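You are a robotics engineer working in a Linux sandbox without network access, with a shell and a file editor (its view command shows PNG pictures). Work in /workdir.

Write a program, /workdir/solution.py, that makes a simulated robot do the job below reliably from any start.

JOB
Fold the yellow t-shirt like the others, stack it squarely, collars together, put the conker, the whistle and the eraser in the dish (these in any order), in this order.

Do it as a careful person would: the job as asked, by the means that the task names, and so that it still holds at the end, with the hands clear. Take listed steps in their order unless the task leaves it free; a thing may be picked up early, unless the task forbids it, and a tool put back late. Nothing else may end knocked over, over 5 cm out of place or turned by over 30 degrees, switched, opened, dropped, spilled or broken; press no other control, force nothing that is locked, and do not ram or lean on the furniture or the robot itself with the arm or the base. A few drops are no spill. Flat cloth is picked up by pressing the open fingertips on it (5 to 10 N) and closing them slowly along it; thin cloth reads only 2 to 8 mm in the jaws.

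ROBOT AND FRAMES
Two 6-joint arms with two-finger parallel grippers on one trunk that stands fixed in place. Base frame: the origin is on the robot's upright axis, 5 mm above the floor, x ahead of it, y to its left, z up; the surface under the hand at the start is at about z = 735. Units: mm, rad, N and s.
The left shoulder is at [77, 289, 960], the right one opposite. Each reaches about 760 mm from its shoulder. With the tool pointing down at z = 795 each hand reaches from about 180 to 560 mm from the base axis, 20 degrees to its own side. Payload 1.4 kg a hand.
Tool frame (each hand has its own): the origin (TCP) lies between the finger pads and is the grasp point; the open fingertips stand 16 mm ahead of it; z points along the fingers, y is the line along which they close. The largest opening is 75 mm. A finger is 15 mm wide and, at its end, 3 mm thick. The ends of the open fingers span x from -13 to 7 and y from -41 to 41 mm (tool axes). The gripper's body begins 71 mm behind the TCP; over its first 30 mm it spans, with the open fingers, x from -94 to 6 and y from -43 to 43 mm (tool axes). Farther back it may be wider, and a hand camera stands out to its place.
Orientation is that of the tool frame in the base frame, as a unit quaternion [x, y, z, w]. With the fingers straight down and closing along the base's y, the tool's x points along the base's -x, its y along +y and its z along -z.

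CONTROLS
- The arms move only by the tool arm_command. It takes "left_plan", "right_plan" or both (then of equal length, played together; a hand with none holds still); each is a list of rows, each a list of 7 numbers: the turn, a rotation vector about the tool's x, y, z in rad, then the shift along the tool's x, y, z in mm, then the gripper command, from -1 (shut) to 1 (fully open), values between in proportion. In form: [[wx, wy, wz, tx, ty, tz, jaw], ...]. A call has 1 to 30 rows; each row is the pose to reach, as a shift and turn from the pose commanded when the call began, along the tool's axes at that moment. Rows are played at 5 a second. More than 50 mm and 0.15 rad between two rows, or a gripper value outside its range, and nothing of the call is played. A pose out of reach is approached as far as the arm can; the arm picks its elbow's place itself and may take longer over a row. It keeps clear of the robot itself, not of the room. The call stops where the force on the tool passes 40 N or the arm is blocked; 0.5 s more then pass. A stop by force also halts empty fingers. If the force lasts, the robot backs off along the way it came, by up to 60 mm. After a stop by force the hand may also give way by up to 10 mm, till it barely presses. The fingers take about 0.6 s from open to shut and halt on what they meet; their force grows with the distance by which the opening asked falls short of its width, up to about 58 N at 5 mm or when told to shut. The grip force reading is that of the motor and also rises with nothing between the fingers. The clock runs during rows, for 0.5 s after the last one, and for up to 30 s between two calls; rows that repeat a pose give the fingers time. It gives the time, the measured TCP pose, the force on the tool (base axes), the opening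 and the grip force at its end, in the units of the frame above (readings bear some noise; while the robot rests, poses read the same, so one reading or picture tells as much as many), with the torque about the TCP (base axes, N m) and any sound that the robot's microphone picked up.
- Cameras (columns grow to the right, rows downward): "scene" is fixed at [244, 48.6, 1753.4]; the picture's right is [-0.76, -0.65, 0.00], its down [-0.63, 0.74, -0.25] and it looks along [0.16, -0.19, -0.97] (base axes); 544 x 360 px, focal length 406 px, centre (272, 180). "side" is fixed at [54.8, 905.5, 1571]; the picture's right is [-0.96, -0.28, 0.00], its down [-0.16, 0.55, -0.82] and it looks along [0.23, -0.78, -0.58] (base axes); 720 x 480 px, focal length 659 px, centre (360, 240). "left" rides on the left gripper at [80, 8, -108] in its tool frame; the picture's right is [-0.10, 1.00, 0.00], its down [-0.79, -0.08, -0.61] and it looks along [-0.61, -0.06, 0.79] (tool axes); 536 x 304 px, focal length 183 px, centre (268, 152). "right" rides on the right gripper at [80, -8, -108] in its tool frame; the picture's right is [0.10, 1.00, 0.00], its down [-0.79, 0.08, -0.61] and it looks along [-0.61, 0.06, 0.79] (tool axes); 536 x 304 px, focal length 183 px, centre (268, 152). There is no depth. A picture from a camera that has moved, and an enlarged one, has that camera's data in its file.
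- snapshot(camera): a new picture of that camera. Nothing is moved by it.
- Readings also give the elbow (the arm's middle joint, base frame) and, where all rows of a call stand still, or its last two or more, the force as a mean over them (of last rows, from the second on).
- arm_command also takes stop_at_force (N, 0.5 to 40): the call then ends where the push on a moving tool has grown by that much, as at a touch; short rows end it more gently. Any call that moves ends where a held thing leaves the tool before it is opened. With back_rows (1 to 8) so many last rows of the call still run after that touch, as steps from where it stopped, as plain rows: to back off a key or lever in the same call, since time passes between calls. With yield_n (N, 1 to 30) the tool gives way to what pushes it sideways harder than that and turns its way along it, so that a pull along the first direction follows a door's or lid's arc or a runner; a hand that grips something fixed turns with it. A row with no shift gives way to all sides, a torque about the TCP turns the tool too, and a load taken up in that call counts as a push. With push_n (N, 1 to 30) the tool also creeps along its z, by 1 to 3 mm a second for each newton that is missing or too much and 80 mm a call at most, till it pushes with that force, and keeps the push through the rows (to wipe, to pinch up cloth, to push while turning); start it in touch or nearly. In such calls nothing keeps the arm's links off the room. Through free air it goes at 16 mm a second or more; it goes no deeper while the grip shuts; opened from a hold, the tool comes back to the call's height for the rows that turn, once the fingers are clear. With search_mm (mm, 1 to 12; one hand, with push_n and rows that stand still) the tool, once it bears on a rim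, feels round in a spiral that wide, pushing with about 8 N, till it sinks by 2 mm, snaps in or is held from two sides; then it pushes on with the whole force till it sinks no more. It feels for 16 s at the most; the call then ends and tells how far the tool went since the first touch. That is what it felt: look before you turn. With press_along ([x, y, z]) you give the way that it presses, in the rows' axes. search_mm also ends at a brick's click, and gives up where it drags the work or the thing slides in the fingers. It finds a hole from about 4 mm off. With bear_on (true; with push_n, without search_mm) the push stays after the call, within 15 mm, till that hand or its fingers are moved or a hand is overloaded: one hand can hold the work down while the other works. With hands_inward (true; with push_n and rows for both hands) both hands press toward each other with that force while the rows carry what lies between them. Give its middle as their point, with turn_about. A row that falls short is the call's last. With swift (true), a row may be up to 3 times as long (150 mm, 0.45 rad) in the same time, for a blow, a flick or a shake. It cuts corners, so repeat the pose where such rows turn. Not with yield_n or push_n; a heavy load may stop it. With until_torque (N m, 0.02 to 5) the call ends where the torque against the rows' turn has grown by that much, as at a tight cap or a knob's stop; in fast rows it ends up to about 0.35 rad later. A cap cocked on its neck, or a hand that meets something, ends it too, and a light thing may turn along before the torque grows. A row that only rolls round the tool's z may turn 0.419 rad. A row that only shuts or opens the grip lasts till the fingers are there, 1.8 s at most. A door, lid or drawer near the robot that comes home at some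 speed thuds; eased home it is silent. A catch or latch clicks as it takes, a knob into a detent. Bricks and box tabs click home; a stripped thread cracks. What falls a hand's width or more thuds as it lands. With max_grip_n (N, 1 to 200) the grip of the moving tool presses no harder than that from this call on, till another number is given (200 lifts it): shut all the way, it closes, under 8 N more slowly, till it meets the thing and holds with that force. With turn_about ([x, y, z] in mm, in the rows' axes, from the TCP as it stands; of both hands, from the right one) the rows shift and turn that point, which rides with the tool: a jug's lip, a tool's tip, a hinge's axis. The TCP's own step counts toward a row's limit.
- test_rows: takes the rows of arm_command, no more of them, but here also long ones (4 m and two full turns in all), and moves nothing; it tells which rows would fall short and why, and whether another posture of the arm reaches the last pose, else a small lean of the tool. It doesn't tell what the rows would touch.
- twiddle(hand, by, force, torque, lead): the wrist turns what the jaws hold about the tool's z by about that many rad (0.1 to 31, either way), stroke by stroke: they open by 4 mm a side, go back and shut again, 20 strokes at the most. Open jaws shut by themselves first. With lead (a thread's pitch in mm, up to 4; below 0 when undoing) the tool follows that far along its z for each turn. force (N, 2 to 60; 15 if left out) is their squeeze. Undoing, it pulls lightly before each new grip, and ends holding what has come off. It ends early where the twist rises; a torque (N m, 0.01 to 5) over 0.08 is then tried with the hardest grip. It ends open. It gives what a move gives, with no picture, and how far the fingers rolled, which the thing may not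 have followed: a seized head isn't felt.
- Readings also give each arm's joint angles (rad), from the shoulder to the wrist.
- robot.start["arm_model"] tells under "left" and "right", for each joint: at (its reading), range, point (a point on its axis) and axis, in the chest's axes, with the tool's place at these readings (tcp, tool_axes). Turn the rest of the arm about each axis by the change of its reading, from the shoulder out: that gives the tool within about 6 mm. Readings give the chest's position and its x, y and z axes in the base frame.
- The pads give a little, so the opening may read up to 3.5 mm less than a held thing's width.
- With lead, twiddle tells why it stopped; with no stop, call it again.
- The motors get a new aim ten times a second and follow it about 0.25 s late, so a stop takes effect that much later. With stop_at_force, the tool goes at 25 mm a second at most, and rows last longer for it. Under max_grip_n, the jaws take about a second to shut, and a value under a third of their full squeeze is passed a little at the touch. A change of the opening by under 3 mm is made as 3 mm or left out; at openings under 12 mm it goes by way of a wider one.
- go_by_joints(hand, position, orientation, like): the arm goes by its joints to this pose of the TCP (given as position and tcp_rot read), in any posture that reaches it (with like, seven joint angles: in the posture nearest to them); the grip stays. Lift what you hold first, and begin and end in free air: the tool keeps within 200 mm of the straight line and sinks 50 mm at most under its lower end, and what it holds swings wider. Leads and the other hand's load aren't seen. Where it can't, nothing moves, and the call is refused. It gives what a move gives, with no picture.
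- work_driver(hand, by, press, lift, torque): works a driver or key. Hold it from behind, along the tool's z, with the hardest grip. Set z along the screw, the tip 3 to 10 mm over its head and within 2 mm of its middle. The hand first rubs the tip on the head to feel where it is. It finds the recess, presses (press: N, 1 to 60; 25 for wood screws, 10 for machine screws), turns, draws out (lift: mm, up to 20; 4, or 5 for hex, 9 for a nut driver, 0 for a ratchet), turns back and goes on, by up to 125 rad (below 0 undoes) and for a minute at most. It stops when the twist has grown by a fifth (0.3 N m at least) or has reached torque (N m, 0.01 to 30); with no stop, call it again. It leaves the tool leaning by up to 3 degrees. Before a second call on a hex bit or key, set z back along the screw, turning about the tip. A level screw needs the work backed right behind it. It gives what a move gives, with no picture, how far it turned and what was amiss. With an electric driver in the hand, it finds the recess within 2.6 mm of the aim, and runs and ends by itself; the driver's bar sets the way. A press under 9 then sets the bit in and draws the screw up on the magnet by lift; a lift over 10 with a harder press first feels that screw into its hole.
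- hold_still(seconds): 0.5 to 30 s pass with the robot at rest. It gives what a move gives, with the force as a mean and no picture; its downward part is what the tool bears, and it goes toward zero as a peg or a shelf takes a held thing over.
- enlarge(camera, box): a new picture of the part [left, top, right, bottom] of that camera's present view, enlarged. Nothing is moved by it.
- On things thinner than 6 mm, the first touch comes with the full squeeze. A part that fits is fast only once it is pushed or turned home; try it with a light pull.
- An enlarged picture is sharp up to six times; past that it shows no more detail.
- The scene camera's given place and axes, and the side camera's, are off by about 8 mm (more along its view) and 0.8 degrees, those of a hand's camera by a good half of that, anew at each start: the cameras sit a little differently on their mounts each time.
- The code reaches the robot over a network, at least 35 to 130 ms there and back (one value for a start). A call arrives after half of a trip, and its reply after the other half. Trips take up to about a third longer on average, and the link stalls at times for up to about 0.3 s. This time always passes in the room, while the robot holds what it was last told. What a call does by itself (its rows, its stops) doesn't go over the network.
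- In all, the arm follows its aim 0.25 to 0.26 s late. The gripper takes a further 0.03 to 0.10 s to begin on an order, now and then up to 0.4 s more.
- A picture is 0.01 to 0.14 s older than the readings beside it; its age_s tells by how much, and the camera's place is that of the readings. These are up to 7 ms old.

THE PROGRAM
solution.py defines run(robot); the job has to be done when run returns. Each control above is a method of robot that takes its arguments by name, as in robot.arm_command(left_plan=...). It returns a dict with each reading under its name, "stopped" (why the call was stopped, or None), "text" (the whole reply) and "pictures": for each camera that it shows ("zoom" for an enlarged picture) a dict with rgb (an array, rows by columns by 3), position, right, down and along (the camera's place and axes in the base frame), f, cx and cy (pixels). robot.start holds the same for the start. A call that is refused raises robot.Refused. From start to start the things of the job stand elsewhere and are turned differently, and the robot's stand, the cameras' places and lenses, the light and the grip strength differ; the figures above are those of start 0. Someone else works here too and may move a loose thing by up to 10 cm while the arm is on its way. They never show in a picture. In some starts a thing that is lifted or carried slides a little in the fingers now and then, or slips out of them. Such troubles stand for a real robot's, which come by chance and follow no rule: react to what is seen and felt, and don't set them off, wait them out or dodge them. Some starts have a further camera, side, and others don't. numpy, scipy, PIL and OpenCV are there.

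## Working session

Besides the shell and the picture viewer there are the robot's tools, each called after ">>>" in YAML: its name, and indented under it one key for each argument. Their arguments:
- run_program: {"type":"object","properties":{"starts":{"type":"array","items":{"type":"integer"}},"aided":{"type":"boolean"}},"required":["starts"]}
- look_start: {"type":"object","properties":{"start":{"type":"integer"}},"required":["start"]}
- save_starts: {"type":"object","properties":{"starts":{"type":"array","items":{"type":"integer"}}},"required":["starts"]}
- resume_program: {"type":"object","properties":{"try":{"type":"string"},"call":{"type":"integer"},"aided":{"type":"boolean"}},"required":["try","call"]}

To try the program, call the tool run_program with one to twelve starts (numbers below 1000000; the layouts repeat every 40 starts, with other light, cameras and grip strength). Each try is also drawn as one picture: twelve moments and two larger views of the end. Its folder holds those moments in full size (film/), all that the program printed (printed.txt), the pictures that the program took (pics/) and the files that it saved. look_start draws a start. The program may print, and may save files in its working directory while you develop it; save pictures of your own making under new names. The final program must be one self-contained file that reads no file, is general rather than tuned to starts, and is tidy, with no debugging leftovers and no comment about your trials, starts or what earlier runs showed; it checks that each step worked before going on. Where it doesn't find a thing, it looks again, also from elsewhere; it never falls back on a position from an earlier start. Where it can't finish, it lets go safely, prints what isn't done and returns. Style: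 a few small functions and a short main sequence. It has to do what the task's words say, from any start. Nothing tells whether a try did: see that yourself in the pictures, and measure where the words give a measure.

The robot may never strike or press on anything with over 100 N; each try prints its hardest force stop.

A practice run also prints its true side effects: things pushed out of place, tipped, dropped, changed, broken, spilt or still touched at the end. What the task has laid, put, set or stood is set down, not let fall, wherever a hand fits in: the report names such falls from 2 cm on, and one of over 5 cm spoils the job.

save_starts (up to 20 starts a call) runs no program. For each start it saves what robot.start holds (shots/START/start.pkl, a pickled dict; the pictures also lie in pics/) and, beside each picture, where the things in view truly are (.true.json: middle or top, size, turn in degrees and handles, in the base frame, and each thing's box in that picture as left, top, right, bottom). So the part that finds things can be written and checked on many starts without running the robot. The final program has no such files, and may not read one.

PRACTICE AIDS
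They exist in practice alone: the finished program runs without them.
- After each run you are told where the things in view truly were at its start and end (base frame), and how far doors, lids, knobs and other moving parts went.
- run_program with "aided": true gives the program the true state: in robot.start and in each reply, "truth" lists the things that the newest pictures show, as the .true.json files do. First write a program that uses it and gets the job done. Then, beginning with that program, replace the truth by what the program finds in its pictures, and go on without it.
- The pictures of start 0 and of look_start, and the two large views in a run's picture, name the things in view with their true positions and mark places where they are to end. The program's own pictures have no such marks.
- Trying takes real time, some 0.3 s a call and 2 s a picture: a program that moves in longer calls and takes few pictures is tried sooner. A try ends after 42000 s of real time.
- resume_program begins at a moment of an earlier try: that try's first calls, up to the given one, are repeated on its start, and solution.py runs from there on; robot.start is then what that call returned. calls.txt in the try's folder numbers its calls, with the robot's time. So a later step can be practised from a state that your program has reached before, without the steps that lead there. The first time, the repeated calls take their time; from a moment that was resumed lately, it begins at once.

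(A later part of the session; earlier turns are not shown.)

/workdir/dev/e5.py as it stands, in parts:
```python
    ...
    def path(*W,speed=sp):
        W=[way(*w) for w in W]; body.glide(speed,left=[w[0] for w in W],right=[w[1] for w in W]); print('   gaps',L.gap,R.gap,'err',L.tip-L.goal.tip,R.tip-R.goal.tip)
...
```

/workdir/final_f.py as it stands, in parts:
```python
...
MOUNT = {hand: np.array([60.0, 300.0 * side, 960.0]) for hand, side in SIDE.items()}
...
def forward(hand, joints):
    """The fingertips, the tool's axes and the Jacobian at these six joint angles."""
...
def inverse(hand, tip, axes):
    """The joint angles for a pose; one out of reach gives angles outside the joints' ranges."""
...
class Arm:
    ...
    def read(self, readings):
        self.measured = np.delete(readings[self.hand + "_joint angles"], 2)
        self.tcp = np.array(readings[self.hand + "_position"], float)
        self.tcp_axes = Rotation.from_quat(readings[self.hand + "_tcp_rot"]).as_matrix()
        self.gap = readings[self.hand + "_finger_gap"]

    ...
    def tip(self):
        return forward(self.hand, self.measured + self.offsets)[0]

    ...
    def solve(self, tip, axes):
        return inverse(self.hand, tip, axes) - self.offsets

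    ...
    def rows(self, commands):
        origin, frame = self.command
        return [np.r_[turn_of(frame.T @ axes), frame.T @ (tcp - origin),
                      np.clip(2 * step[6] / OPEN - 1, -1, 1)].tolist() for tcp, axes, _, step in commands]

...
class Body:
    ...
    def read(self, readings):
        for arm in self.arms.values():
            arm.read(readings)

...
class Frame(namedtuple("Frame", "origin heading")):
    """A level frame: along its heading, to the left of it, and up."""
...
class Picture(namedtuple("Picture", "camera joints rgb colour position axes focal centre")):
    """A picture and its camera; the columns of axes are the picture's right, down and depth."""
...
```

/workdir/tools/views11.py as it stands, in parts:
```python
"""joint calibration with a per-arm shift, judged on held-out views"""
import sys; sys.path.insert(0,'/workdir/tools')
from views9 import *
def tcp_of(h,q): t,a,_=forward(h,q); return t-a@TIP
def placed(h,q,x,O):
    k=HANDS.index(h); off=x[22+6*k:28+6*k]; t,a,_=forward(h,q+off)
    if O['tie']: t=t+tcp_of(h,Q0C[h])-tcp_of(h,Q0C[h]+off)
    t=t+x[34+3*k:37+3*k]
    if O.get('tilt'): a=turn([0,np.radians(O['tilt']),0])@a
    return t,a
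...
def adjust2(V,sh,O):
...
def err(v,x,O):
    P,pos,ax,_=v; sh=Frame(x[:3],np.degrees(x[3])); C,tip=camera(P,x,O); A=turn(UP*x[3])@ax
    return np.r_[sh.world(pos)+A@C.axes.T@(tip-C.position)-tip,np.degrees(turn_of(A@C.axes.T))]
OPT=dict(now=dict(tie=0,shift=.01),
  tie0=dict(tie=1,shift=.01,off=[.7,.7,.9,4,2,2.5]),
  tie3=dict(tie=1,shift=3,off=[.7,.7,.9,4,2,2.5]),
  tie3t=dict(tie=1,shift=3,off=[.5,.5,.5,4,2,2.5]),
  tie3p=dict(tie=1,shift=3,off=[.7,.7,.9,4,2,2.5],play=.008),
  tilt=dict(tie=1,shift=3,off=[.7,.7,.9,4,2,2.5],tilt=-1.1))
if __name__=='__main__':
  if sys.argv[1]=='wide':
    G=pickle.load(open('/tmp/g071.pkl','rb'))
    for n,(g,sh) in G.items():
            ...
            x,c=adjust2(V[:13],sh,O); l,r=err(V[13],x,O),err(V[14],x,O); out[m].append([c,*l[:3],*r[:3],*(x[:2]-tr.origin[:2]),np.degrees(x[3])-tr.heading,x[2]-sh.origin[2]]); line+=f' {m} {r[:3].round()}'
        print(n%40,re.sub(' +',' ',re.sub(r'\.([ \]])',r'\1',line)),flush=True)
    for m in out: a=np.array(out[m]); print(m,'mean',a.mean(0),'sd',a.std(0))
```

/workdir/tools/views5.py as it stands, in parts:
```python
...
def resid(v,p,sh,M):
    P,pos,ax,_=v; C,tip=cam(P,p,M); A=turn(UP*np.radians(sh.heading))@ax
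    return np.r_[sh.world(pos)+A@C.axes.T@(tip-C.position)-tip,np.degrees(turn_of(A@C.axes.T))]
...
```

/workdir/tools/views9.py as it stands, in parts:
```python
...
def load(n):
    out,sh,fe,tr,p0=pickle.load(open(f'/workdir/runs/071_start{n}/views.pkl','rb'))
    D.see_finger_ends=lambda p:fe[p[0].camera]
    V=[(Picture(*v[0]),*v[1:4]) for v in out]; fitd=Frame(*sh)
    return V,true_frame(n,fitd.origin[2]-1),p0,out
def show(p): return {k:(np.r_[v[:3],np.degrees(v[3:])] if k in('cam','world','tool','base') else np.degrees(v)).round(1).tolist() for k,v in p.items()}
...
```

```bash
cd /workdir && cat > tools/views12.py <<'E'
import sys; sys.path.insert(0,'/workdir/tools')
from views11 import *
G=pickle.load(open('/tmp/g071.pkl','rb')); O=OPT['tilt']
for n in map(int,sys.argv[1:]):
    g,sh=G[n]; U,tr,_,_=load(n); V=[(Picture(*v[0]),*v[1:]) for v in g]; x,c=adjust2(V,Frame(*sh),O)
    print(n,np.degrees(x[28:34]),x[37:40]); rows=[]
    for k,v in enumerate(V[7:]+[u for u in U if u[0].camera=='right']):
        r=err(v,x,O); q=v[0].joints; tip,ax,J=forward('right',q+x[28:34]); dq=np.degrees(np.linalg.solve(J,np.r_[r[:3],np.radians(r[3:])]))
        rows.append((np.degrees(q[0]),f'{k:2d} q {np.degrees(q).round()} pitch {np.degrees(q[1:4].sum()):.0f} tip {tip.round()} err {r} dq {dq} sd {np.sqrt(np.diag(v[3]))[:3]}'))
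    for _,l in sorted(rows): print(re.sub(r'\.([ \]])',r'\1',l))
E
python3 tools/views12.py 747 37
```

```text
747 [ 0.6 -0.1  0.3  7.8  1.2 -2.3] [-1.1  0.4 -0. ]
20 q [ 15  52  46  52  78 -22] pitch 151 tip [ 570 -144  888] err [-15.8   0.2  -1.4  -0.2   0.6  -0 ] dq [ 0.5 -5.1  9.5 -3.9  0.2  0.5] sd [1.2 1.5 1.9]
32 q [ 15  19  94  45  42 -67] pitch 158 tip [412 -98 939] err [ 1.7  0.9  0.1 -0.6 -0.1  0.3] dq [ 0.3  0.5 -1   0.6  0.6 -0.2] sd [3  1.4 1.1]
16 q [ 16  17  80  53  50 -53] pitch 150 tip [ 431 -100 1005] err [ 1.7  0.9  1.1 -0.4  0.1  0.2] dq [ 0.2  0.8 -1.4  1   0.3 -0.2] sd [4.3 2  1.1]
35 q [ 16  29  94  41  42 -75] pitch 164 tip [419 -87 873] err [ 1.5  1.7 -1.2 -0.6 -0.2  0.2] dq [ 0.4  0.4 -0.6  0   0.7  0.1] sd [1.3 1.5 0.9]
14 q [ 18  39  62  46  71 -29] pitch 147 tip [ 530 -103  930] err [-7.4  0.8 -0.2 -0.2  0.2  0 ] dq [ 0.4 -1.6  2.7 -0.9  0.2  0.3] sd [1.4 1.1 1 ]
34 q [ 19  43  73   5  68 -13] pitch 121 tip [616 -42 902] err [-8.2 -0.4  2.3 -0.5  0.5 -0.1] dq [ 0.4 -1.7  1.9  0.4  0.6  0 ] sd [2.5 2  2.2]
29 q [23 57 48 29 83 -4] pitch 135 tip [613 -40 861] err [-19.4  -0    2.1  -0.3   0.8  -0.5] dq [ 0.9 -5.5  9.5 -3.2  0.8  1.1] sd [1.2 1.4 2.2]
 1 q [24 40 74 66 90 24] pitch 180 tip [ 381 -140  870] err [-3.8  3.1  0  -0  -0.8 -0 ] dq [ 0.7 -1.4  2  -1.4  0.3  0.8] sd [1.5 2.1 0.9]
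 9 q [ 25  13 113  43  57 -79] pitch 169 tip [ 325 -113  869] err [ 1.1  1.1  0.4 -0.6 -0.2  0.2] dq [ 0.4  0.3 -0.6  0.2  0.6  0.2] sd [2  2  1.2]
 6 q [25 24 95 37 86 -5] pitch 156 tip [ 416 -127  872] err [ 0.6 -1.1  2.2 -0.1  0  -0.1] dq [-0.1 -0.1 -0.4  0.5  0.1 -0 ] sd [1.6 1.2 0.9]
41 q [ 26  31  85  49  47 -75] pitch 165 tip [398 -36 893] err [ 1.2  1.3 -1.4 -0.6 -0.1  0.2] dq [ 0.3  0.6 -0.9  0.4  0.6  0 ] sd [2.3 1.4 1.5]
30 q [ 30  -1 129  10  61 -30] pitch 137 tip [332 -69 897] err [ 0.6  0.2  1.9 -0.3 -0.1 -0.2] dq [ 0.2 -0.1 -0.5  0.6  0.4  0.2] sd [1.9 1  0.9]
33 q [ 31  29  80  19  71 -13] pitch 128 tip [498  18 954] err [-0.2 -0.5  2.5 -0.3  0.1 -0.3] dq [ 0.1 -0  -0.7  1   0.4  0.1] sd [2.9 1.8 1.4]
22 q [ 31  43  62  70  92 -52] pitch 176 tip [ 432 -127  892] err [-6.7  3.9 -1.1  0.2 -0.4 -0 ] dq [ 0.9 -1.7  3  -1.8 -0   0.9] sd [4.8 6.2 3.5]
28 q [33 55 45 50 93 13] pitch 150 tip [517  -7 872] err [-17.1   2   -0.2  -0    0.9   0.2] dq [ 1.1 -4.1  7.5 -2.6 -0.1  1 ] sd [0.8 1.3 0.8]
23 q [33 15 91 33 83 -6] pitch 139 tip [421 -46 964] err [ 0.4 -0.3  2.1 -0.2  0.1 -0.1] dq [-0   0.2 -0.8  0.8  0.1 -0 ] sd [1.8 1.3 0.9]
 4 q [33 32 98  5 80 -7] pitch 134 tip [469  -4 842] err [-0.6  1.2  1.4 -0.2 -0   0.4] dq [ 0.2 -0  -0.4  0.6  0  -0.3] sd [0.8 0.5 0.5]
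13 q [33 27 83 23 89  3] pitch 133 tip [488 -14 942] err [-3.5  0.8  2.2 -0.5  0.4 -0.6] dq [ 0.5 -0  -0.8  1.5  0.9  0.8] sd [3.3 2.1 2.6]
 2 q [ 33  31  89  61  90 -86] pitch 181 tip [ 386 -144  866] err [ 0   0.6 -1.8  0.1 -0.2 -0.4] dq [ 0.1  0   0.3 -0.6 -0   0.5] sd [1.4 1.7 2 ]
18 q [ 34  25  82  47  62 -50] pitch 155 tip [389 -16 932] err [ 1.3  1.5  0  -0.5  0.2  0.4] dq [ 0.2  1  -1.5  1.1  0.2 -0.3] sd [2.5 1.1 1.1]
11 q [35 20 70 71 94 26] pitch 161 tip [ 350  -87 1007] err [-1.3  3.5  2.7  0.1  0.1  0.4] dq [ 0.5  0.5 -1.3  0.8 -0.1  0.1] sd [1.5 3  1.2]
26 q [ 36  21  77  75  84 -67] pitch 172 tip [ 356 -116  976] err [-1.1  4.8 -1.1  0.1 -0.2  0.1] dq [ 0.7  0.2  0  -0.5  0   0.6] sd [1.6 2.2 1.2]
24 q [ 36  32  73  34  80 -10] pitch 139 tip [459  22 936] err [ 0.7 -0.3  1.2 -0.2 -0  -0.5] dq [ 0   0.1 -0.5  0.4  0.4  0.3] sd [2.4 1.6 1.4]
36 q [38 40 47 50 81 -7] pitch 138 tip [472  48 993] err [-9.1  1.1  1.1 -0.3  0.5  0 ] dq [ 0.7 -1.4  1.9 -0   0.3  0.7] sd [3.5 2.2 1.4]
25 q [ 39  35  81  10  72 -12] pitch 125 tip [471  94 919] err [ 0.5 -1.1  0.5 -0.3  0.1 -0.4] dq [-0   0  -0.4  0.7  0.4  0.1] sd [1.9 1.2 1 ]
 0 q [40 21 84 55 88 -5] pitch 160 tip [348 -60 939] err [-0.3  0.4  1.6 -0.1 -0.1 -0.1] dq [ 0.1  0  -0.4  0.4  0.2  0.2] sd [3  1.7 0.8]
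17 q [40 28 73 59 86 -8] pitch 160 tip [363 -39 944] err [-0.5  1.2  1.1  0.1  0.1  0.1] dq [ 0.1  0.1 -0.4  0.3 -0.2  0.1] sd [2.9 1.4 0.8]
 3 q [ 41  28  88  48  83 -26] pitch 165 tip [349 -51 873] err [ 0.4  0.4 -1.6 -0.1 -0.1 -0.2] dq [ 0   0.2  0.1 -0.3  0.1  0.2] sd [1.9 1.2 1 ]
15 q [41 44 60 44 86 -2] pitch 147 tip [442  51 898] err [-5.8  1.4 -0.9 -0   0.3  0.2] dq [ 0.5 -0.7  1.3 -0.4 -0.1  0.3] sd [1.1 0.9 0.5]
21 q [ 42  40  72  23  73 -16] pitch 136 tip [441 101 891] err [ 0.9 -1.9 -2.4 -0.5  0.2 -0 ] dq [-0.2  0.4 -0.4  0.6  0.1 -0.2] sd [1.8 0.9 0.8]
10 q [ 43  40  54  63  83 -15] pitch 156 tip [395  20 946] err [-4.6  1.5 -0.5  0   0.1  0.1] dq [ 0.5 -0.7  1.4 -0.6  0   0.4] sd [1.9 0.9 0.5]
27 q [ 43  27  90  44  81 -30] pitch 162 tip [344 -31 874] err [ 1.3  0.3  0.2 -0.1 -0.1 -0.1] dq [-0   0.2 -0.4  0.1  0.2  0.1] sd [1.4 0.9 0.8]
 8 q [ 44  24  86  53  74 -50] pitch 163 tip [333 -20 911] err [-0.3  2.5 -0.8 -0.4 -0   0.2] dq [ 0.4  0.6 -0.7  0.3  0.4  0.1] sd [1.2 1.3 0.9]
31 q [45 26 79 41 84 -6] pitch 146 tip [375  33 939] err [-0.4  1.7  1   0  -0.2 -0.1] dq [ 0.3  0.1 -0.3  0.1  0.2  0.3] sd [1.6 1.2 0.5]
37 q [ 45  14 111  19  78 -15] pitch 144 tip [326  -1 876] err [-0.4  0.1 -0.4 -0.3  0  -0.2] dq [ 0.2  0.1 -0.1  0.2  0.3  0.3] sd [1.4 0.7 0.8]
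40 q [47 32 69 27 87  1] pitch 127 tip [433 116 979] err [-2.4  2.4  1.4 -0.4  0.2  0 ] dq [ 0.5  0.5 -1.4  1.3  0.4  0.2] sd [3.3 2.1 1.5]
 7 q [ 47  46  60  30 111  29] pitch 135 tip [482  96 909] err [-3.7  2   0.2 -0.3  0.2 -0.4] dq [ 0.6  0.3 -0.8  1.1  0.6  0.8] sd [2  1  1.2]
12 q [48 32 80 40 94 15] pitch 152 tip [363  40 892] err [-0.6  0.2  0.8 -0.1  0.1 -0.1] dq [ 0.1  0.1 -0.3  0.4  0.1  0.2] sd [1.1 1.3 0.4]
 5 q [ 51  28 105   3  72 -17] pitch 136 tip [328  95 841] err [ 0.3 -1.5 -1.6 -0.3  0.2  0.1] dq [-0.1  0.2 -0.1  0.3 -0.1 -0.2] sd [1.4 1.4 1.5]
38 q [ 52  31  82  34  69 -32] pitch 147 tip [318 101 896] err [ 0.8  0.2 -0.8 -0.5  0  -0.2] dq [ 0.1  0.5 -0.8  0.6  0.4  0.1] sd [1.1 0.9 1.4]
19 q [ 53  14  98  29 105  26] pitch 140 tip [342  24 943] err [-3.4  1.7  0.9 -0.1  0.2  0.2] dq [ 0.5  0  -0.4  0.7  0.1  0.3] sd [1.6 1.8 0.7]
39 q [ 61  25  79  22 116  26] pitch 125 tip [371 136 998] err [-2.4  4.6 -0.4 -0.6  0.6  0.1] dq [ 0.5  1.4 -2.5  2.1  0.1  0.5] sd [5  2.8 3.2]
37 [ 0.2  0.3 -0.3  7.9  0.5 -2.2] [-2.7 -1.2 -3.7]
10 q [ 36  50  65  17  58 -27] pitch 132 tip [491 115 867] err [ 4.1  3.2  1.3 -0.1 -0.4  0.4] dq [ 0.1  1.3 -2.8  1.5  0.1 -0.5] sd [2  1.1 0.9]
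 9 q [ 37  50  47  43  52 -40] pitch 140 tip [466 109 942] err [ 1.4  2.5  0.8 -0.3 -0   0.3] dq [ 0.2  1.6 -3.3  2   0.2 -0.3] sd [2.2 1.4 0.8]
14 q [ 39  45  74  11  55 -29] pitch 130 tip [457 131 871] err [ 6.7  3.6  3.9 -0.2 -0.7  0.4] dq [-0.1  1.4 -3.5  2.2  0.1 -0.9] sd [1.7 1  0.7]
28 q [39 40 62 24 86 -0] pitch 126 tip [513  84 957] err [ 4.7  5.6  7.6 -0.2 -0.5  0.5] dq [ 0.2  1.9 -4.7  2.6  0.1 -0.5] sd [1.8 2.1 1.7]
 1 q [40 58 43 59 89 40] pitch 161 tip [430  54 850] err [-2.9  0.2  2.7 -0.4 -0.3  0.1] dq [ 0.4 -0.9  0.9 -0.1  0.5  0.2] sd [1.3 2.3 4.5]
12 q [41 43 58 27 88  2] pitch 128 tip [502  98 944] err [ 2.9  5.4  5.9 -0  -0.4  0.6] dq [ 0.2  1.6 -3.9  2.1 -0.1 -0.5] sd [1.8 1.6 1.6]
36 q [ 42  31 103  -9  61 -20] pitch 125 tip [402 101 857] err [ 6.4  1.1  2.9  0.5 -0.5  0.1] dq [-0.5  0.5 -1.1  0.1 -0.4 -0.4] sd [3.5 2  1.2]
 6 q [ 43  44  66  47  61 -57] pitch 157 tip [386  81 873] err [ 8.3  1.2  2.3 -0.2 -0.8 -0.2] dq [-0.3  1.3 -2.9  1.3  0.6 -0.3] sd [1.6 1.3 1.4]
40 q [ 44  44  50  52  63 -38] pitch 147 tip [403 105 949] err [ 3   3.6 -0.2 -0.2 -0.3  0.3] dq [ 0.2  1.7 -3   1.3  0.3 -0.3] sd [2.2 1.4 1.1]
26 q [45 28 97  3 83 -3] pitch 127 tip [423  81 890] err [ 6.9  3   5.5 -0.1 -0.6  0.5] dq [-0.3  0.8 -2.4  1.4 -0.2 -0.9] sd [2.4 1.2 1 ]
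11 q [ 45  16  98   9  68 -13] pitch 122 tip [372  94 977] err [ 8.4  2.9  6.4 -0.3 -0.5  0.4] dq [-0.5  1.5 -3.5  2.2 -0.3 -1.1] sd [3.4 2.1 1.4]
23 q [ 46  40  76  29  72 -24] pitch 144 tip [392  99 865] err [ 7.1  3.6  4  -0.1 -1   0.1] dq [-0   1.1 -2.7  1.2  0.6 -0.5] sd [2.9 1.2 1.2]
16 q [ 47  39  75  31  75 -21] pitch 145 tip [388  93 871] err [ 6.5  4   2.8 -0.1 -0.8  0.2] dq [-0   1.3 -2.7  1.1  0.4 -0.5] sd [3.2 1.3 1.3]
 8 q [ 49  30  90  11  74 -14] pitch 131 tip [379 120 896] err [ 5.5  3.1  3.6 -0.2 -0.7  0.5] dq [-0.1  0.9 -2.2  1.2  0.1 -0.9] sd [2.4 1  0.9]
 4 q [49 67 42  9 91  5] pitch 119 tip [516 220 845] err [-1.8  2.1 -1.1  0.2 -0   1 ] dq [ 0  -0   0.4 -0.6 -0.8 -0.5] sd [0.9 1  1 ]
 2 q [ 49  62  37  68  91 -71] pitch 166 tip [437  57 853] err [-3.5 -0.1 -0.1 -0  -0.1 -0.5] dq [ 0.3 -1.1  2.2 -1.1  0.2  0.8] sd [1.1 1.7 1.2]
15 q [ 50  51  62  17  68 -18] pitch 131 tip [409 199 865] err [ 6.2  1.3  2  -0.2 -0.6  0.4] dq [-0.3  1.2 -2.7  1.6  0  -1 ] sd [1.2 0.6 0.5]
 7 q [ 51  41  69  45  73 -38] pitch 155 tip [348  89 872] err [ 9.3  2.3  1.1 -0  -0.8  0.1] dq [-0.5  1.5 -2.7  1   0.5 -0.7] sd [2.1 1.4 1.3]
20 q [ 51  32  80  11 108  18] pitch 122 tip [450 120 954] err [ 3.1  7.1  5.5 -0.2 -0.5  0.3] dq [ 0.4  1.4 -3.2  1.5  0.4 -0.4] sd [2.7 2.6 2.2]
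24 q [ 52  44  57  45 100  23] pitch 146 tip [398 109 911] err [ 8.1  3.3  5  -0  -0.6  0.5] dq [-0.4  1.9 -4.2  1.8  0.1 -1 ] sd [1.4 1.8 0.8]
13 q [ 53  44  58  38  70 -24] pitch 140 tip [364 168 919] err [ 8.3  1.5  1.8 -0.3 -0.7  0.2] dq [-0.4  1.9 -3.7  2   0.3 -0.9] sd [1.6 0.9 0.9]
29 q [ 53  40  62  48 100  27] pitch 150 tip [370  92 915] err [ 8.4  4   3.2 -0  -0.8  0.6] dq [-0.3  1.7 -3.5  1.1  0.2 -1.1] sd [1.6 2.1 1 ]
 0 q [53 54 35 58 93  7] pitch 146 tip [392 133 930] err [-0.9 -0   1.5  0.1 -0.1 -0.1] dq [ 0.1 -0.3  0.3 -0   0.1  0.1] sd [2.1 1.8 0.8]
 3 q [ 54  57  43  46  86 -14] pitch 146 tip [397 156 866] err [ 1  -0.4 -1.1 -0.1 -0  -0.1] dq [-0.1  0.1 -0  -0.1  0.1 -0 ] sd [2.4 0.9 0.8]
30 q [ 54  50  61  25  56 -32] pitch 135 tip [341 220 885] err [ 8.7 -1.3  1.4 -0.5 -0.4  0.3] dq [-0.7  1.6 -3.6  2.9 -0.1 -1.4] sd [1.8 1.8 1.8]
33 q [54 32 75 45 98 25] pitch 152 tip [332  70 911] err [ 5.9  5.4  2   0.1 -0.9  0.9] dq [ 0   1.2 -2.2  0.2  0.3 -1 ] sd [2.2 2.6 1.6]
39 q [ 55  47  56  36  77 -14] pitch 138 tip [364 182 905] err [ 4.1  3.1  1.5 -0.1 -0.6  0.3] dq [-0   1.4 -2.7  1.2  0.3 -0.6] sd [1.6 0.8 0.9]
31 q [ 55  44  65  55  80 -38] pitch 163 tip [320  76 868] err [ 9.6  2.6 -0.1  0.1 -0.8  0.2] dq [-0.6  1.5 -2.5  0.6  0.5 -0.8] sd [2.3 1.7 1.7]
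18 q [55 20 94 16 80 -7] pitch 130 tip [322 120 941] err [ 4.2  4.2  2.9 -0.2 -0.7  0.4] dq [ 0   1  -1.9  0.8  0.2 -0.8] sd [2.6 1.5 1.3]
38 q [ 55  39  74  35 103  30] pitch 149 tip [360 100 867] err [ 5.6  4.6  3.2 -0  -0.8  0.8] dq [-0.1  1  -2.2  0.5  0.2 -1.1] sd [1.5 1.8 1.1]
34 q [55 45 51 23 76 -7] pitch 119 tip [387 242 986] err [ 4.8  3   3.4 -0.6 -0.2  0.1] dq [-0.1  2.6 -5.6  3.6  0.1 -0.5] sd [4.9 2.8 2.5]
21 q [ 56  23 115 -16  89   3] pitch 122 tip [338 116 862] err [ 5.6 -1   4   0.1 -0.6 -0.1] dq [-0.6 -0.2 -0.6  0.4 -0.1 -0.7] sd [3.4 2.1 1.8]
22 q [ 56  16  98  19 105  21] pitch 133 tip [350  67 939] err [ 6.6  3   5.5  0  -0.6  0.6] dq [-0.5  0.7 -1.9  0.5 -0.3 -1.2] sd [2  2.1 1.1]
27 q [56 40 59 20 82 -2] pitch 119 tip [382 226 994] err [ 6.4  4.2  5.4 -0.5 -0.5  0.2] dq [-0.2  2.5 -5.6  3.3  0.1 -0.8] sd [5  2.9 2.1]
41 q [ 58  39  61  31 105  20] pitch 131 tip [394 166 956] err [ 4.7  4.8  3  -0.1 -0.6  0.5] dq [-0.1  1.6 -3.1  1.1  0.1 -0.8] sd [2.1 1.8 1 ]
32 q [58 36 82 15 98 14] pitch 134 tip [357 154 875] err [ 6.5  1.7  2.2 -0.1 -0.6  0.5] dq [-0.5  0.7 -1.5  0.4 -0.2 -1.1] sd [1.8 1.5 1 ]
35 q [ 59  35  57  49 117  39] pitch 141 tip [378 111 994] err [ 4.7  8.2  4.7 -0.1 -0.7  0.3] dq [ 0.2  2.7 -5.2  2.1  0.5 -0.4] sd [2.7 2.9 3.3]
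37 q [60 39 69 19 79 -7] pitch 127 tip [330 222 933] err [ 7.2  1.8  3.6 -0.3 -0.5  0.5] dq [-0.5  1.4 -3.3  2.1 -0.3 -1.1] sd [2.9 2.3 2.4]
 5 q [61 63 46 14 79 -9] pitch 122 tip [364 299 854] err [ 3.3 -2.9  1.1 -0.4  0   0.2] dq [-0.4  0.1 -0.8  1.1 -0.4 -0.6] sd [2  2  2.6]
19 q [ 66  60  41  32 112  27] pitch 132 tip [358 253 887] err [ 1.8  2.1 -0.6  0  -0.4  0.4] dq [-0   0.6 -0.8 -0.2  0  -0.6] sd [1.1 1.5 0.5]
25 q [ 68  52  62  18 126  37] pitch 132 tip [360 227 872] err [ 5.6  3.1 -0.2  0.1 -0.7  0.6] dq [-0.4  0.8 -0.8 -1  -0.1 -1.4] sd [1.4 1.6 0.8]
17 q [ 70  55  50  28 120  35] pitch 133 tip [331 252 891] err [ 5.5  3.4 -0.7  0  -0.6  0.7] dq [-0.4  1  -1.3 -0.6 -0.3 -1.3] sd [1.3 1.7 0.6]
```

```bash
cd /workdir && cat > tools/views13.py <<'E'
import sys; sys.path.insert(0,'/workdir/tools')
from views9 import *
rows=[]
for n,h in ((747,'right'),(754,'right'),(37,'right'),(741,'right')):
    V,sh,p0,out=load(n); U=[v for v in V if v[0].camera==h]; M=dict(off=r3(40,.08),cam=C,world=r3(40,.01))
    lim=np.sort([v[0].joints[2] for v in U])[14]; N=[v for v in U if v[0].joints[2]>=lim]
    p,c=fit(N,sh,h,M,p0[h]); p,c=fit(N,sh,h,M,p); s=p['world'][:3]; print(n,h,round(c),show(p))
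    L=[]
    for v in U:
        r=resid(v,p,sh,M); q=v[0].joints; J=forward(h,q)[2]; dq=np.linalg.solve(J,np.r_[s,0,0,0]); w=1+r[:3]@s/(s@s)
        t,a,_=forward(h,q+p['off']); ex=inverse(h,t+s*w,a)-q-p['off']
        L.append((abs(dq).max(),f'  q3 {np.degrees(q[2]):.0f} lin max {abs(dq).max():.3f} norm {np.linalg.norm(dq):.3f} w {w:.2f} w*max {w*abs(dq).max():.3f} exact {abs(ex).max():.3f} err {r[:3]} stretch {np.linalg.norm(t-MOUNT[h]):.0f}')); rows.append((n,abs(dq).max(),w))
    for _,l in sorted(L)[::-1][:22]: print(l)
E
python3 tools/views13.py
```

```text
747 right 70 {'off': [0.7, 0.1, 0.5, 6.8, 1.5, -2.6], 'cam': [-1.4, 5.9, 7.6, 0.2, 0.1, 0.3], 'world': [28.2, 3.0, -4.2, -0.1, -0.6, 0.0]}
  q3 46 lin max 0.343 norm 0.422 w 0.47 w*max 0.162 exact 0.193 err [-15.7   0.4  -1.6] stretch 541
  q3 48 lin max 0.326 norm 0.401 w 0.36 w*max 0.119 exact 0.132 err [-18.3  -0.    1.6] stretch 622
  q3 45 lin max 0.326 norm 0.402 w 0.45 w*max 0.148 exact 0.173 err [-16.1   1.4  -0.5] stretch 553
  q3 47 lin max 0.244 norm 0.306 w 0.69 w*max 0.168 exact 0.202 err [-9.1  0.   0.5] stretch 543
  q3 62 lin max 0.218 norm 0.273 w 0.75 w*max 0.163 exact 0.182 err [-7.6  0.8 -0.5] stretch 513
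  q3 62 lin max 0.208 norm 0.259 w 0.76 w*max 0.159 exact 0.176 err [-7.3  2.4 -1.2] stretch 420
  q3 54 lin max 0.202 norm 0.257 w 0.84 w*max 0.169 exact 0.197 err [-4.8  0.  -0.8] stretch 467
  q3 73 lin max 0.197 norm 0.245 w 0.75 w*max 0.147 exact 0.159 err [-7.1  0.   1.7] stretch 617
  q3 60 lin max 0.196 norm 0.247 w 0.82 w*max 0.161 exact 0.181 err [-5.4  0.4 -1.2] stretch 525
  q3 60 lin max 0.174 norm 0.219 w 0.95 w*max 0.165 exact 0.185 err [-1.7  1.  -0.5] stretch 584
  q3 72 lin max 0.161 norm 0.209 w 1.05 w*max 0.169 exact 0.187 err [ 1.3 -2.7 -2.9] stretch 560
  q3 85 lin max 0.160 norm 0.211 w 1.03 w*max 0.164 exact 0.176 err [ 0.6  0.5 -1. ] stretch 436
  q3 73 lin max 0.156 norm 0.202 w 1.03 w*max 0.161 exact 0.177 err [ 1.1 -1.   0.6] stretch 516
  q3 94 lin max 0.152 norm 0.197 w 1.05 w*max 0.160 exact 0.170 err [ 1.2  1.5 -0.7] stretch 429
  q3 80 lin max 0.148 norm 0.193 w 1.00 w*max 0.148 exact 0.160 err [ 0.3 -0.7  1.8] stretch 544
  q3 81 lin max 0.145 norm 0.190 w 1.04 w*max 0.151 exact 0.163 err [ 1.2 -1.5 -0.2] stretch 574
  q3 82 lin max 0.141 norm 0.190 w 1.02 w*max 0.144 exact 0.156 err [ 0.7  0.3 -0.2] stretch 439
  q3 73 lin max 0.138 norm 0.184 w 0.98 w*max 0.135 exact 0.147 err [-0.5 -0.1  0.8] stretch 404
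  q3 69 lin max 0.138 norm 0.183 w 0.95 w*max 0.131 exact 0.143 err [-1.5  1.4  0.5] stretch 562
  q3 80 lin max 0.137 norm 0.183 w 1.02 w*max 0.140 exact 0.153 err [0.8 0.8 1. ] stretch 427
  q3 83 lin max 0.136 norm 0.179 w 0.91 w*max 0.124 exact 0.132 err [-2.4  0.4  1.3] stretch 517
  q3 94 lin max 0.134 norm 0.179 w 1.04 w*max 0.140 exact 0.149 err [1.1 0.9 0.4] stretch 409
754 right 65 {'off': [-0.4, -0.1, 1.1, 3.9, -0.6, -2.2], 'cam': [0.9, 4.2, 2.3, -0.1, -0.1, -0.1], 'world': [19.3, 3.7, -0.9, -0.0, -1.0, -0.1]}
  q3 38 lin max 0.309 norm 0.379 w 0.54 w*max 0.168 exact 0.216 err [-11.3  10.4  -3.5] stretch 623
  q3 38 lin max 0.252 norm 0.310 w 0.81 w*max 0.204 exact 0.310 err [-3.7 -1.1 -3.7] stretch 560
  q3 52 lin max 0.208 norm 0.262 w 0.79 w*max 0.164 exact 0.188 err [-4.3 -0.3 -3.1] stretch 579
  q3 47 lin max 0.195 norm 0.243 w 1.00 w*max 0.195 exact 0.241 err [ 0.3 -2.2 -3.7] stretch 516
  q3 54 lin max 0.189 norm 0.236 w 0.94 w*max 0.178 exact 0.205 err [-0.8 -2.9 -2.9] stretch 619
  q3 46 lin max 0.179 norm 0.223 w 0.91 w*max 0.162 exact 0.194 err [-2.   0.3 -1.2] stretch 468
  q3 61 lin max 0.167 norm 0.212 w 1.06 w*max 0.178 exact 0.200 err [ 1.7 -3.1 -2.4] stretch 599
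  q3 64 lin max 0.164 norm 0.203 w 0.88 w*max 0.144 exact 0.156 err [-2.4 -0.3 -0.8] stretch 508
  q3 53 lin max 0.158 norm 0.203 w 1.09 w*max 0.173 exact 0.202 err [ 1.5  1.5 -1.6] stretch 546
  q3 65 lin max 0.156 norm 0.193 w 0.97 w*max 0.151 exact 0.164 err [-0.4 -0.3  1.9] stretch 510
  q3 52 lin max 0.152 norm 0.190 w 1.03 w*max 0.156 exact 0.179 err [ 0.7 -1.6 -3.6] stretch 487
  q3 67 lin max 0.148 norm 0.184 w 0.83 w*max 0.124 exact 0.132 err [-2.8 -2.   3.2] stretch 592
  q3 52 lin max 0.147 norm 0.186 w 1.02 w*max 0.151 exact 0.173 err [ 0.5 -1.2 -3.1] stretch 486
  q3 63 lin max 0.142 norm 0.176 w 0.95 w*max 0.135 exact 0.147 err [-0.9 -0.   0.7] stretch 520
  q3 74 lin max 0.119 norm 0.150 w 1.06 w*max 0.126 exact 0.134 err [ 0.9  1.3 -1.9] stretch 388
  q3 78 lin max 0.118 norm 0.149 w 0.97 w*max 0.114 exact 0.120 err [-0.6 -0.1  0.9] stretch 482
  q3 87 lin max 0.113 norm 0.142 w 0.89 w*max 0.101 exact 0.105 err [-1.7 -1.8  3.6] stretch 587
  q3 65 lin max 0.111 norm 0.144 w 1.00 w*max 0.111 exact 0.120 err [-0.   0.2  1.1] stretch 514
  q3 68 lin max 0.103 norm 0.135 w 0.97 w*max 0.100 exact 0.107 err [-0.6 -0.3 -1.3] stretch 437
  q3 73 lin max 0.103 norm 0.133 w 1.01 w*max 0.103 exact 0.110 err [ 0.3 -1.1 -1.2] stretch 494
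  q3 86 lin max 0.094 norm 0.122 w 0.91 w*max 0.086 exact 0.090 err [-2.3  2.5 -2.1] stretch 537
  q3 109 lin max 0.094 norm 0.124 w 1.03 w*max 0.097 exact 0.100 err [ 0.4  1.  -1.1] stretch 404
37 right 68 {'off': [-0.2, 1.2, 0.3, 6.2, 0.5, -2.1], 'cam': [4.1, 3.3, -1.5, -0.4, -0.2, -0.3], 'world': [24.2, 2.4, -4.1, -0.3, -1.7, -0.0]}
  q3 47 lin max 0.251 norm 0.317 w 0.72 w*max 0.181 exact 0.232 err [-7.1 -1.2 -1.3] stretch 581
  q3 50 lin max 0.196 norm 0.250 w 0.79 w*max 0.155 exact 0.187 err [-5.7 -0.3 -2.7] stretch 536
  q3 65 lin max 0.177 norm 0.224 w 0.91 w*max 0.161 exact 0.182 err [-2.5  0.4 -1. ] stretch 609
  q3 58 lin max 0.165 norm 0.208 w 0.79 w*max 0.130 exact 0.148 err [-4.8  0.7  3.3] stretch 600
  q3 41 lin max 0.159 norm 0.200 w 0.92 w*max 0.145 exact 0.190 err [-2.4 -1.5 -2.4] stretch 637
  q3 62 lin max 0.156 norm 0.198 w 0.84 w*max 0.131 exact 0.148 err [-3.3  0.8  4.8] stretch 598
  q3 66 lin max 0.156 norm 0.204 w 1.00 w*max 0.156 exact 0.178 err [ 0.2 -1.4 -0.1] stretch 513
  q3 62 lin max 0.152 norm 0.196 w 1.03 w*max 0.157 exact 0.181 err [ 0.8 -1.1 -0.3] stretch 620
  q3 51 lin max 0.151 norm 0.195 w 0.95 w*max 0.143 exact 0.174 err [-1.  -1.   0.9] stretch 637
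  q3 74 lin max 0.149 norm 0.192 w 1.02 w*max 0.151 exact 0.168 err [0.5 1.2 1.3] stretch 596
  q3 61 lin max 0.149 norm 0.196 w 1.11 w*max 0.165 exact 0.195 err [ 3.  -3.4 -0.8] stretch 600
  q3 56 lin max 0.147 norm 0.191 w 0.92 w*max 0.135 exact 0.158 err [-2.2 -0.1 -0.8] stretch 577
  q3 58 lin max 0.146 norm 0.191 w 1.05 w*max 0.154 exact 0.182 err [ 1.4 -1.9 -0.7] stretch 564
  q3 57 lin max 0.138 norm 0.178 w 1.02 w*max 0.141 exact 0.166 err [ 1.1 -1.2  2.5] stretch 538
  q3 69 lin max 0.126 norm 0.169 w 1.08 w*max 0.137 exact 0.154 err [ 1.8 -0.4 -1.5] stretch 497
  q3 76 lin max 0.124 norm 0.165 w 1.00 w*max 0.125 exact 0.138 err [0.2 1.  1.1] stretch 532
  q3 65 lin max 0.124 norm 0.165 w 1.10 w*max 0.136 exact 0.156 err [ 2.1 -0.  -2.5] stretch 472
  q3 75 lin max 0.123 norm 0.163 w 0.98 w*max 0.121 exact 0.133 err [-0.5  1.3 -0.1] stretch 524
  q3 62 lin max 0.119 norm 0.157 w 1.04 w*max 0.124 exact 0.143 err [ 1.2 -0.4  0.5] stretch 507
  q3 59 lin max 0.119 norm 0.158 w 1.00 w*max 0.119 exact 0.138 err [0.5 0.  2.6] stretch 622
  q3 61 lin max 0.105 norm 0.142 w 0.94 w*max 0.099 exact 0.112 err [-1.5  0.1  0.3] stretch 577
  q3 103 lin max 0.102 norm 0.140 w 1.03 w*max 0.105 exact 0.112 err [ 0.6 -0.2 -1.2] stretch 539
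741 right 48 {'off': [-0.4, 0.1, 0.8, -3.3, -1.1, -2.1], 'cam': [1.7, -3.1, 1.1, 0.2, -0.3, -0.1], 'world': [-11.9, 1.3, 5.5, -0.0, -0.6, -0.5]}
  q3 44 lin max 0.127 norm 0.162 w 0.81 w*max 0.103 exact 0.093 err [ 2.1 -0.1 -1.4] stretch 584
  q3 35 lin max 0.100 norm 0.127 w 1.16 w*max 0.116 exact 0.098 err [-1.1  1.3  2.5] stretch 653
  q3 41 lin max 0.098 norm 0.125 w 1.01 w*max 0.098 exact 0.088 err [-0.7 -0.1 -1.2] stretch 587
  q3 49 lin max 0.091 norm 0.116 w 1.14 w*max 0.105 exact 0.095 err [-1.5  0.3  1.2] stretch 603
  q3 52 lin max 0.089 norm 0.117 w 0.95 w*max 0.085 exact 0.079 err [ 0.8  1.5 -0.2] stretch 564
  q3 48 lin max 0.083 norm 0.108 w 0.85 w*max 0.070 exact 0.065 err [ 1.8 -0.9 -0.8] stretch 574
  q3 49 lin max 0.076 norm 0.098 w 1.00 w*max 0.077 exact 0.071 err [ 0.6 -0.4  1.5] stretch 526
  q3 67 lin max 0.075 norm 0.098 w 0.80 w*max 0.060 exact 0.058 err [ 1.9  1.3 -2.5] stretch 601
  q3 45 lin max 0.074 norm 0.097 w 1.07 w*max 0.080 exact 0.073 err [-1.   0.2  0.1] stretch 485
  q3 75 lin max 0.064 norm 0.087 w 0.74 w*max 0.047 exact 0.045 err [ 3.2  0.4 -1.4] stretch 586
  q3 58 lin max 0.059 norm 0.079 w 0.87 w*max 0.052 exact 0.050 err [ 1.8 -0.6 -0. ] stretch 644
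  q3 69 lin max 0.059 norm 0.082 w 0.89 w*max 0.052 exact 0.050 err [ 0.8  1.6 -2.2] stretch 499
  q3 69 lin max 0.054 norm 0.075 w 0.95 w*max 0.051 exact 0.049 err [ 0.5  1.1 -0.7] stretch 608
  q3 66 lin max 0.053 norm 0.074 w 1.16 w*max 0.062 exact 0.059 err [-1.   1.   2.8] stretch 590
  q3 67 lin max 0.052 norm 0.072 w 1.18 w*max 0.061 exact 0.058 err [-1.7  0.9  1.9] stretch 586
  q3 45 lin max 0.050 norm 0.070 w 0.99 w*max 0.049 exact 0.046 err [ 0.4 -1.7  1. ] stretch 521
  q3 55 lin max 0.049 norm 0.069 w 0.92 w*max 0.045 exact 0.043 err [ 0.4 -1.1 -1.4] stretch 575
  q3 79 lin max 0.046 norm 0.068 w 0.98 w*max 0.045 exact 0.044 err [-0.2  0.2 -1.3] stretch 524
  q3 53 lin max 0.046 norm 0.066 w 0.99 w*max 0.045 exact 0.043 err [ 0.1 -1.4  0.3] stretch 555
  q3 78 lin max 0.045 norm 0.066 w 1.10 w*max 0.049 exact 0.047 err [-1.6  1.3 -0.7] stretch 520
  q3 66 lin max 0.043 norm 0.065 w 0.84 w*max 0.036 exact 0.035 err [ 2.5 -0.9  0.5] stretch 547
  q3 74 lin max 0.042 norm 0.065 w 0.96 w*max 0.040 exact 0.039 err [ 0.3 -0.2 -0.7] stretch 486
```

```bash
cd /workdir && python3 - <<'E'
s=open('tools/views11.py').read()
s=s.replace("""    if O['tie']: t=t+tcp_of(h,Q0C[h])-tcp_of(h,Q0C[h]+off)
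    t=t+x[34+3*k:37+3*k]
""","""    s=x[34+3*k:37+3*k]
    if O['tie']: s=s+tcp_of(h,Q0C[h])-tcp_of(h,Q0C[h]+off)
    if O.get('fade'): s=s/max(1,abs(np.linalg.solve(forward(h,q)[2],np.r_[s,0,0,0])).max()/O['fade'])
    t=t+s
""")
a=s.index("OPT=dict"); b=s.index("if __name__")
s=s[:a]+"""OPT=dict(now=dict(tie=0,shift=.01),
  f1=dict(tie=1,shift=1,off=[.7,.7,.9,4,2,2.5],fade=.16),
  f3=dict(tie=1,shift=3,off=[.7,.7,.9,4,2,2.5],fade=.16),
  f3s=dict(tie=1,shift=3,off=[.7,.7,.7,3,3,3],fade=.16),
  tilt=dict(tie=1,shift=3,off=[.7,.7,.9,4,2,2.5],tilt=-1.1,fade=.16))
"""+s[b:]
open('tools/views11.py','w').write(s)
E
export OMP_NUM_THREADS=1 OPENBLAS_NUM_THREADS=1; timeout 560 python3 tools/views11.py wide > /tmp/a.txt 2>&1 & timeout 560 python3 tools/views11.py hover > /tmp/b.txt 2>&1; wait; cat /tmp/a.txt /tmp/b.txt
```

```text
747 now 99 shirt [-7. -1.] z 747.6 -1.1 left med [-0.4 0.6 1.1] |xy| [2.7 3.5] |z| [1.7 3.3] right med [-1.2 2.2 0.2] |xy| [3.2 8.7] |z| [1.2 3.4]
747 f1 69 shirt [1. 1.] z 746.3 -0.0 left med [-0.4 0.6 1. ] |xy| [2.6 3.5] |z| [1.5 3.2] right med [-0.6 1.6 -0.3] |xy| [2.4 3.6] |z| [1.3 3. ]
747 f3 67 shirt [3. 1.] z 746.3 -0.2 left med [-1. 0.5 0.7] |xy| [2.8 3.4] |z| [1.2 3. ] right med [-0.8 1.8 -0.3] |xy| [2.5 3.7] |z| [1.4 2.8]
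747 f3s 68 shirt [3. 1.] z 746.3 -0.2 left med [-1. 0.6 0.7] |xy| [2.9 3.5] |z| [1.2 2.8] right med [-0.8 1.8 -0.2] |xy| [2.5 3.7] |z| [1.4 2.8]
747 tilt 53 shirt [0. 0.] z 744.2 -0.2 left med [-1.4 -0.9 0.9] |xy| [2.4 3.4] |z| [1.5 3. ] right med [-0.6 1. 0.3] |xy| [1.6 4. ] |z| [1.2 2.3]
754 now 85 shirt [-8. 2.] z 747.0 -0.3 left med [-1. -1.1 -0.2] |xy| [2.1 6.1] |z| [1.4 2.5] right med [-1.6 3.4 -0.5] |xy| [3.8 6.5] |z| [0.9 2.6]
754 f1 77 shirt [-1. 0.] z 745.8 0.3 left med [-0.8 -0.4 -0.2] |xy| [2.2 5.7] |z| [1.2 2. ] right med [-0.8 1.6 -1.6] |xy| [2.4 3.7] |z| [1.8 4.9]
754 f3 74 shirt [-1. 1.] z 745.9 0.2 left med [-0.9 -0.8 -0.3] |xy| [2.5 5.7] |z| [1.2 2.2] right med [-1.1 2.2 -1.1] |xy| [3.1 4.3] |z| [1.5 4.1]
754 f3s 75 shirt [-1. 1.] z 746.0 0.2 left med [-0.9 -0.8 -0.3] |xy| [2.6 5.7] |z| [1.1 2.2] right med [-1.1 2.3 -1.1] |xy| [3.2 4.4] |z| [1.5 3.9]
754 tilt 53 shirt [-2. 0.] z 744.5 0.2 left med [-2.3 -0.9 0.1] |xy| [2.8 6.9] |z| [1.1 2. ] right med [-0.6 1. -0.9] |xy| [2.3 3.9] |z| [1.6 3.5]
741 now 75 shirt [4. 1.] z 740.4 0.5 left med [ 0. -0.7 1.9] |xy| [2.6 3.9] |z| [2.2 4.5] right med [0.4 2.3 2.3] |xy| [3. 4.] |z| [2.3 4. ]
741 f1 67 shirt [-1. 1.] z 739.8 0.5 left med [-0.7 1.2 1.3] |xy| [2.3 4.7] |z| [2.1 3.5] right med [-1. -0.4 0.3] |xy| [2.2 3. ] |z| [1. 2.3]
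741 f3 65 shirt [-1. 0.] z 739.3 0.5 left med [-1. 0.9 0.9] |xy| [2.2 5. ] |z| [1.8 2.5] right med [-0.8 -0.2 1. ] |xy| [2.2 2.8] |z| [1.2 2.7]
741 f3s 65 shirt [-1. -0.] z 739.3 0.5 left med [-1. 0.9 0.9] |xy| [2.2 4.9] |z| [1.8 2.5] right med [-0.8 -0.2 1. ] |xy| [2.1 2.8] |z| [1.3 2.7]
741 tilt 52 shirt [-1. -2.] z 737.8 0.5 left med [-1.8 -0.1 1.5] |xy| [2.4 5.8] |z| [1.6 3.4] right med [-0.8 -0.6 1. ] |xy| [1.9 3. ] |z| [1.4 3. ]
37 now 94 shirt [-9. 7.] z 742.9 0.5 left med [-2. 0.2 -3. ] |xy| [3.8 7.2] |z| [3. 4.5] right med [ 0.4 -3.4 -2.8] |xy| [5.1 9.1] |z| [2.8 5.8]
37 f1 83 shirt [-1. 2.] z 745.5 0.2 left med [-1. 1.7 1.4] |xy| [2.3 4.2] |z| [1.7 3. ] right med [-3.5 -0. 0.4] |xy| [4.9 9.9] |z| [1.2 2.4]
37 f3 82 shirt [-1. 2.] z 747.3 0.3 left med [-1. 1.4 1.2] |xy| [2.2 4.3] |z| [1.5 2.8] right med [-5.9 0.8 2. ] |xy| [6.4 9.7] |z| [2. 4.]
37 f3s 82 shirt [-1. 3.] z 747.2 0.3 left med [-1.1 1.5 1.2] |xy| [2.2 4.3] |z| [1.5 2.8] right med [-5.8 0.6 1.9] |xy| [6.4 9.4] |z| [1.9 3.8]
37 tilt 67 shirt [-4. 2.] z 745.3 0.3 left med [-2. 0.4 0.8] |xy| [2.2 5.3] |z| [1.1 2.5] right med [-6.5 2. 2. ] |xy| [ 6.9 11.6] |z| [2. 4.3]
20  now [-0 -3 -1] f1 [ 0 -2 -1] f3 [ 0 -1 -1] f3s [ 0 -1 -1] tilt [ 1 -2 -0]
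21  now [-0 -0 2] f1 [-0 -0 1] f3 [-0 -0 2] f3s [-0 -0 2] tilt [ 0 -1 2]
22  now [ 1 -1 -3] f1 [ 1 -1 -3] f3 [ 1 -1 -3] f3s [ 1 -1 -3] tilt [ 1 -2 -2]
23  now [ 1 -0 1] f1 [ 2 -1 -0] f3 [ 2 -1 0] f3s [ 2 -1 0] tilt [ 4 -2 0]
4  now [-1 -1 -0] f1 [-1 -1 -1] f3 [-1 -1 -1] f3s [-1 -1 -1] tilt [ 1 -2 -0]
5  now [ 3 -5 -1] f1 [ 3 -4 -1] f3 [ 3 -4 -0] f3s [ 3 -4 -0] tilt [ 4 -5 0]
7  now [ 2 -1 -0] f1 [ 1 -1 -1] f3 [ 0 -1 -1] f3s [ 0 -1 -1] tilt [ 4 -2 -1]
8  now [-3 -4 -0] f1 [-2 -3 1] f3 [-2 -2 1] f3s [-2 -2 1] tilt [-1 -3 1]
9  now [2 1 1] f1 [ 1 -2 -1] f3 [ 1 -1 -1] f3s [ 1 -1 -1] tilt [ 2 -2 -0]
10  now [-1 0 -0] f1 [-2 -1 -1] f3 [-2 -1 -1] f3s [-2 -1 -1] tilt [-0 -2 -0]
11  now [-4 -4 -5] f1 [ 7 -7 -10] f3 [ 6 -7 -9] f3s [ 6 -7 -9] tilt [ 9 -8 -8]
12  now [-1 -2 -3] f1 [-0 -0 -4] f3 [-0 0 -3] f3s [-0 -0 -3] tilt [ 1 -1 -3]
13  now [-3 1 1] f1 [ 2 -1 -4] f3 [ 1 -1 -3] f3s [ 1 -1 -3] tilt [ 4 -2 -2]
14  now [ 1 0 -2] f1 [ 1 0 -4] f3 [ 1 1 -4] f3s [ 1 1 -4] tilt [ 2 0 -3]
15  now [-0 -1 2] f1 [ 0 -2 2] f3 [-0 -1 2] f3s [-0 -1 2] tilt [ 0 -2 3]
16  now [-4 -2 -2] f1 [-3 -1 -1] f3 [-3 -1 -1] f3s [-3 -0 -1] tilt [-2 -1 -0]
17  now [ 1 -1 -2] f1 [ 1 -1 -2] f3 [ 1 -1 -2] f3s [ 1 -1 -2] tilt [ 2 -2 -1]
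18  now [-5 4 -1] f1 [ 2 0 -5] f3 [ 1 0 -5] f3s [ 1 0 -5] tilt [ 4 -1 -4]
19  now [ 3 1 -1] f1 [ 1 1 -1] f3 [ 1 1 -0] f3s [ 1 1 -0] tilt [ 3 1 -1]
20  now [-0 -3 -1] f1 [ 0 -2 -1] f3 [ 0 -1 -1] f3s [ 0 -1 -1] tilt [ 1 -2 -0]
21  now [-0 -2 2] f1 [ 0 -2 2] f3 [ 0 -2 2] f3s [ 0 -2 2] tilt [ 0 -3 2]
22  now [ 2 -2 -2] f1 [ 2 -2 -2] f3 [ 2 -2 -2] f3s [ 2 -2 -2] tilt [ 3 -2 -1]
23  now [0 0 1] f1 [ 0 -0 1] f3 [ 0 -0 1] f3s [ 0 -0 1] tilt [ 1 -1 2]
24  now [ 2 -0 0] f1 [ 3 -1 -0] f3 [ 3 -0 0] f3s [ 3 -0 0] tilt [ 3 -1 -0]
25  now [ 2 0 -2] f1 [ 2 -0 -3] f3 [ 2 0 -2] f3s [ 2 0 -2] tilt [ 3 -1 -2]
26  now [-4 -3 3] f1 [-4 -3 3] f3 [-4 -3 3] f3s [-4 -3 3] tilt [-4 -4 4]
27  now [-10 3 1] f1 [ 1 1 -8] f3 [ 0 1 -8] f3s [-0 1 -8] tilt [ 2 -1 -6]
28  now [ 0 -4 0] f1 [-1 -5 -1] f3 [-1 -5 -0] f3s [-1 -5 -0] tilt [ 0 -5 0]
30  now [ 1 -4 -1] f1 [ 2 -4 -1] f3 [ 2 -4 -1] f3s [ 2 -3 -1] tilt [ 2 -4 0]
31  now [1 1 0] f1 [ 2 -1 -1] f3 [ 1 -0 -1] f3s [ 2 -0 -1] tilt [ 2 -1 -0]
32  now [ 0 -1 2] f1 [ 0 -1 2] f3 [ 1 -1 2] f3s [ 1 -1 2] tilt [ 1 -1 2]
33  now [ 2 -1 -2] f1 [ 1 -1 -3] f3 [ 1 -1 -3] f3s [ 2 -1 -3] tilt [ 2 -1 -2]
34  now [-9 6 -2] f1 [-3 4 -9] f3 [-5 4 -7] f3s [-5 4 -7] tilt [-2 3 -6]
35  now [ 2 -3 2] f1 [ 2 -3 2] f3 [ 2 -3 2] f3s [ 2 -3 2] tilt [ 3 -3 2]
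36  now [ 0 -0 2] f1 [0 0 1] f3 [0 0 2] f3s [0 0 2] tilt [ 1 -0 2]
38  now [-0 0 0] f1 [-1 -0 -0] f3 [-1 -0 -0] f3s [-1 -0 -0] tilt [-0 -1 0]
now mean [76.9 -0.6  0.5 -3.1 -0.5 -0.8 -0.3 -2.6  1.4  0.1  0. ] sd [11.6  4.   4.   5.5  3.1  2.2  1.7  3.9  2.2  0.6  0. ]
f1 mean [71.1  0.1  1.4 -2.8  0.6 -1.3 -1.5 -0.4  0.6  0.3  0.1] sd [8.3 4.2 4.  5.4 1.9 1.8 2.9 1.  0.8 0.2 1. ]
f3 mean [69.3 -0.   0.9 -3.   0.4 -1.1 -1.2 -0.1  0.7  0.2 -0.1] sd [8.  4.2 4.1 5.5 2.  1.8 2.8 1.1 0.9 0.2 0.9]
f3s mean [69.   0.   0.8 -3.   0.4 -1.1 -1.2 -0.1  0.7  0.2 -0.1] sd [8.  4.2 4.  5.5 2.  1.8 2.7 1.  0.9 0.2 0.9]
tilt mean [55.1 -0.7  1.1 -3.1  1.5 -1.8 -0.7 -0.7 -0.5  0.1 -1.6] sd [7.9 4.1 3.9 5.6 2.2 1.9 2.5 0.9 0.7 0.2 0.9]
```

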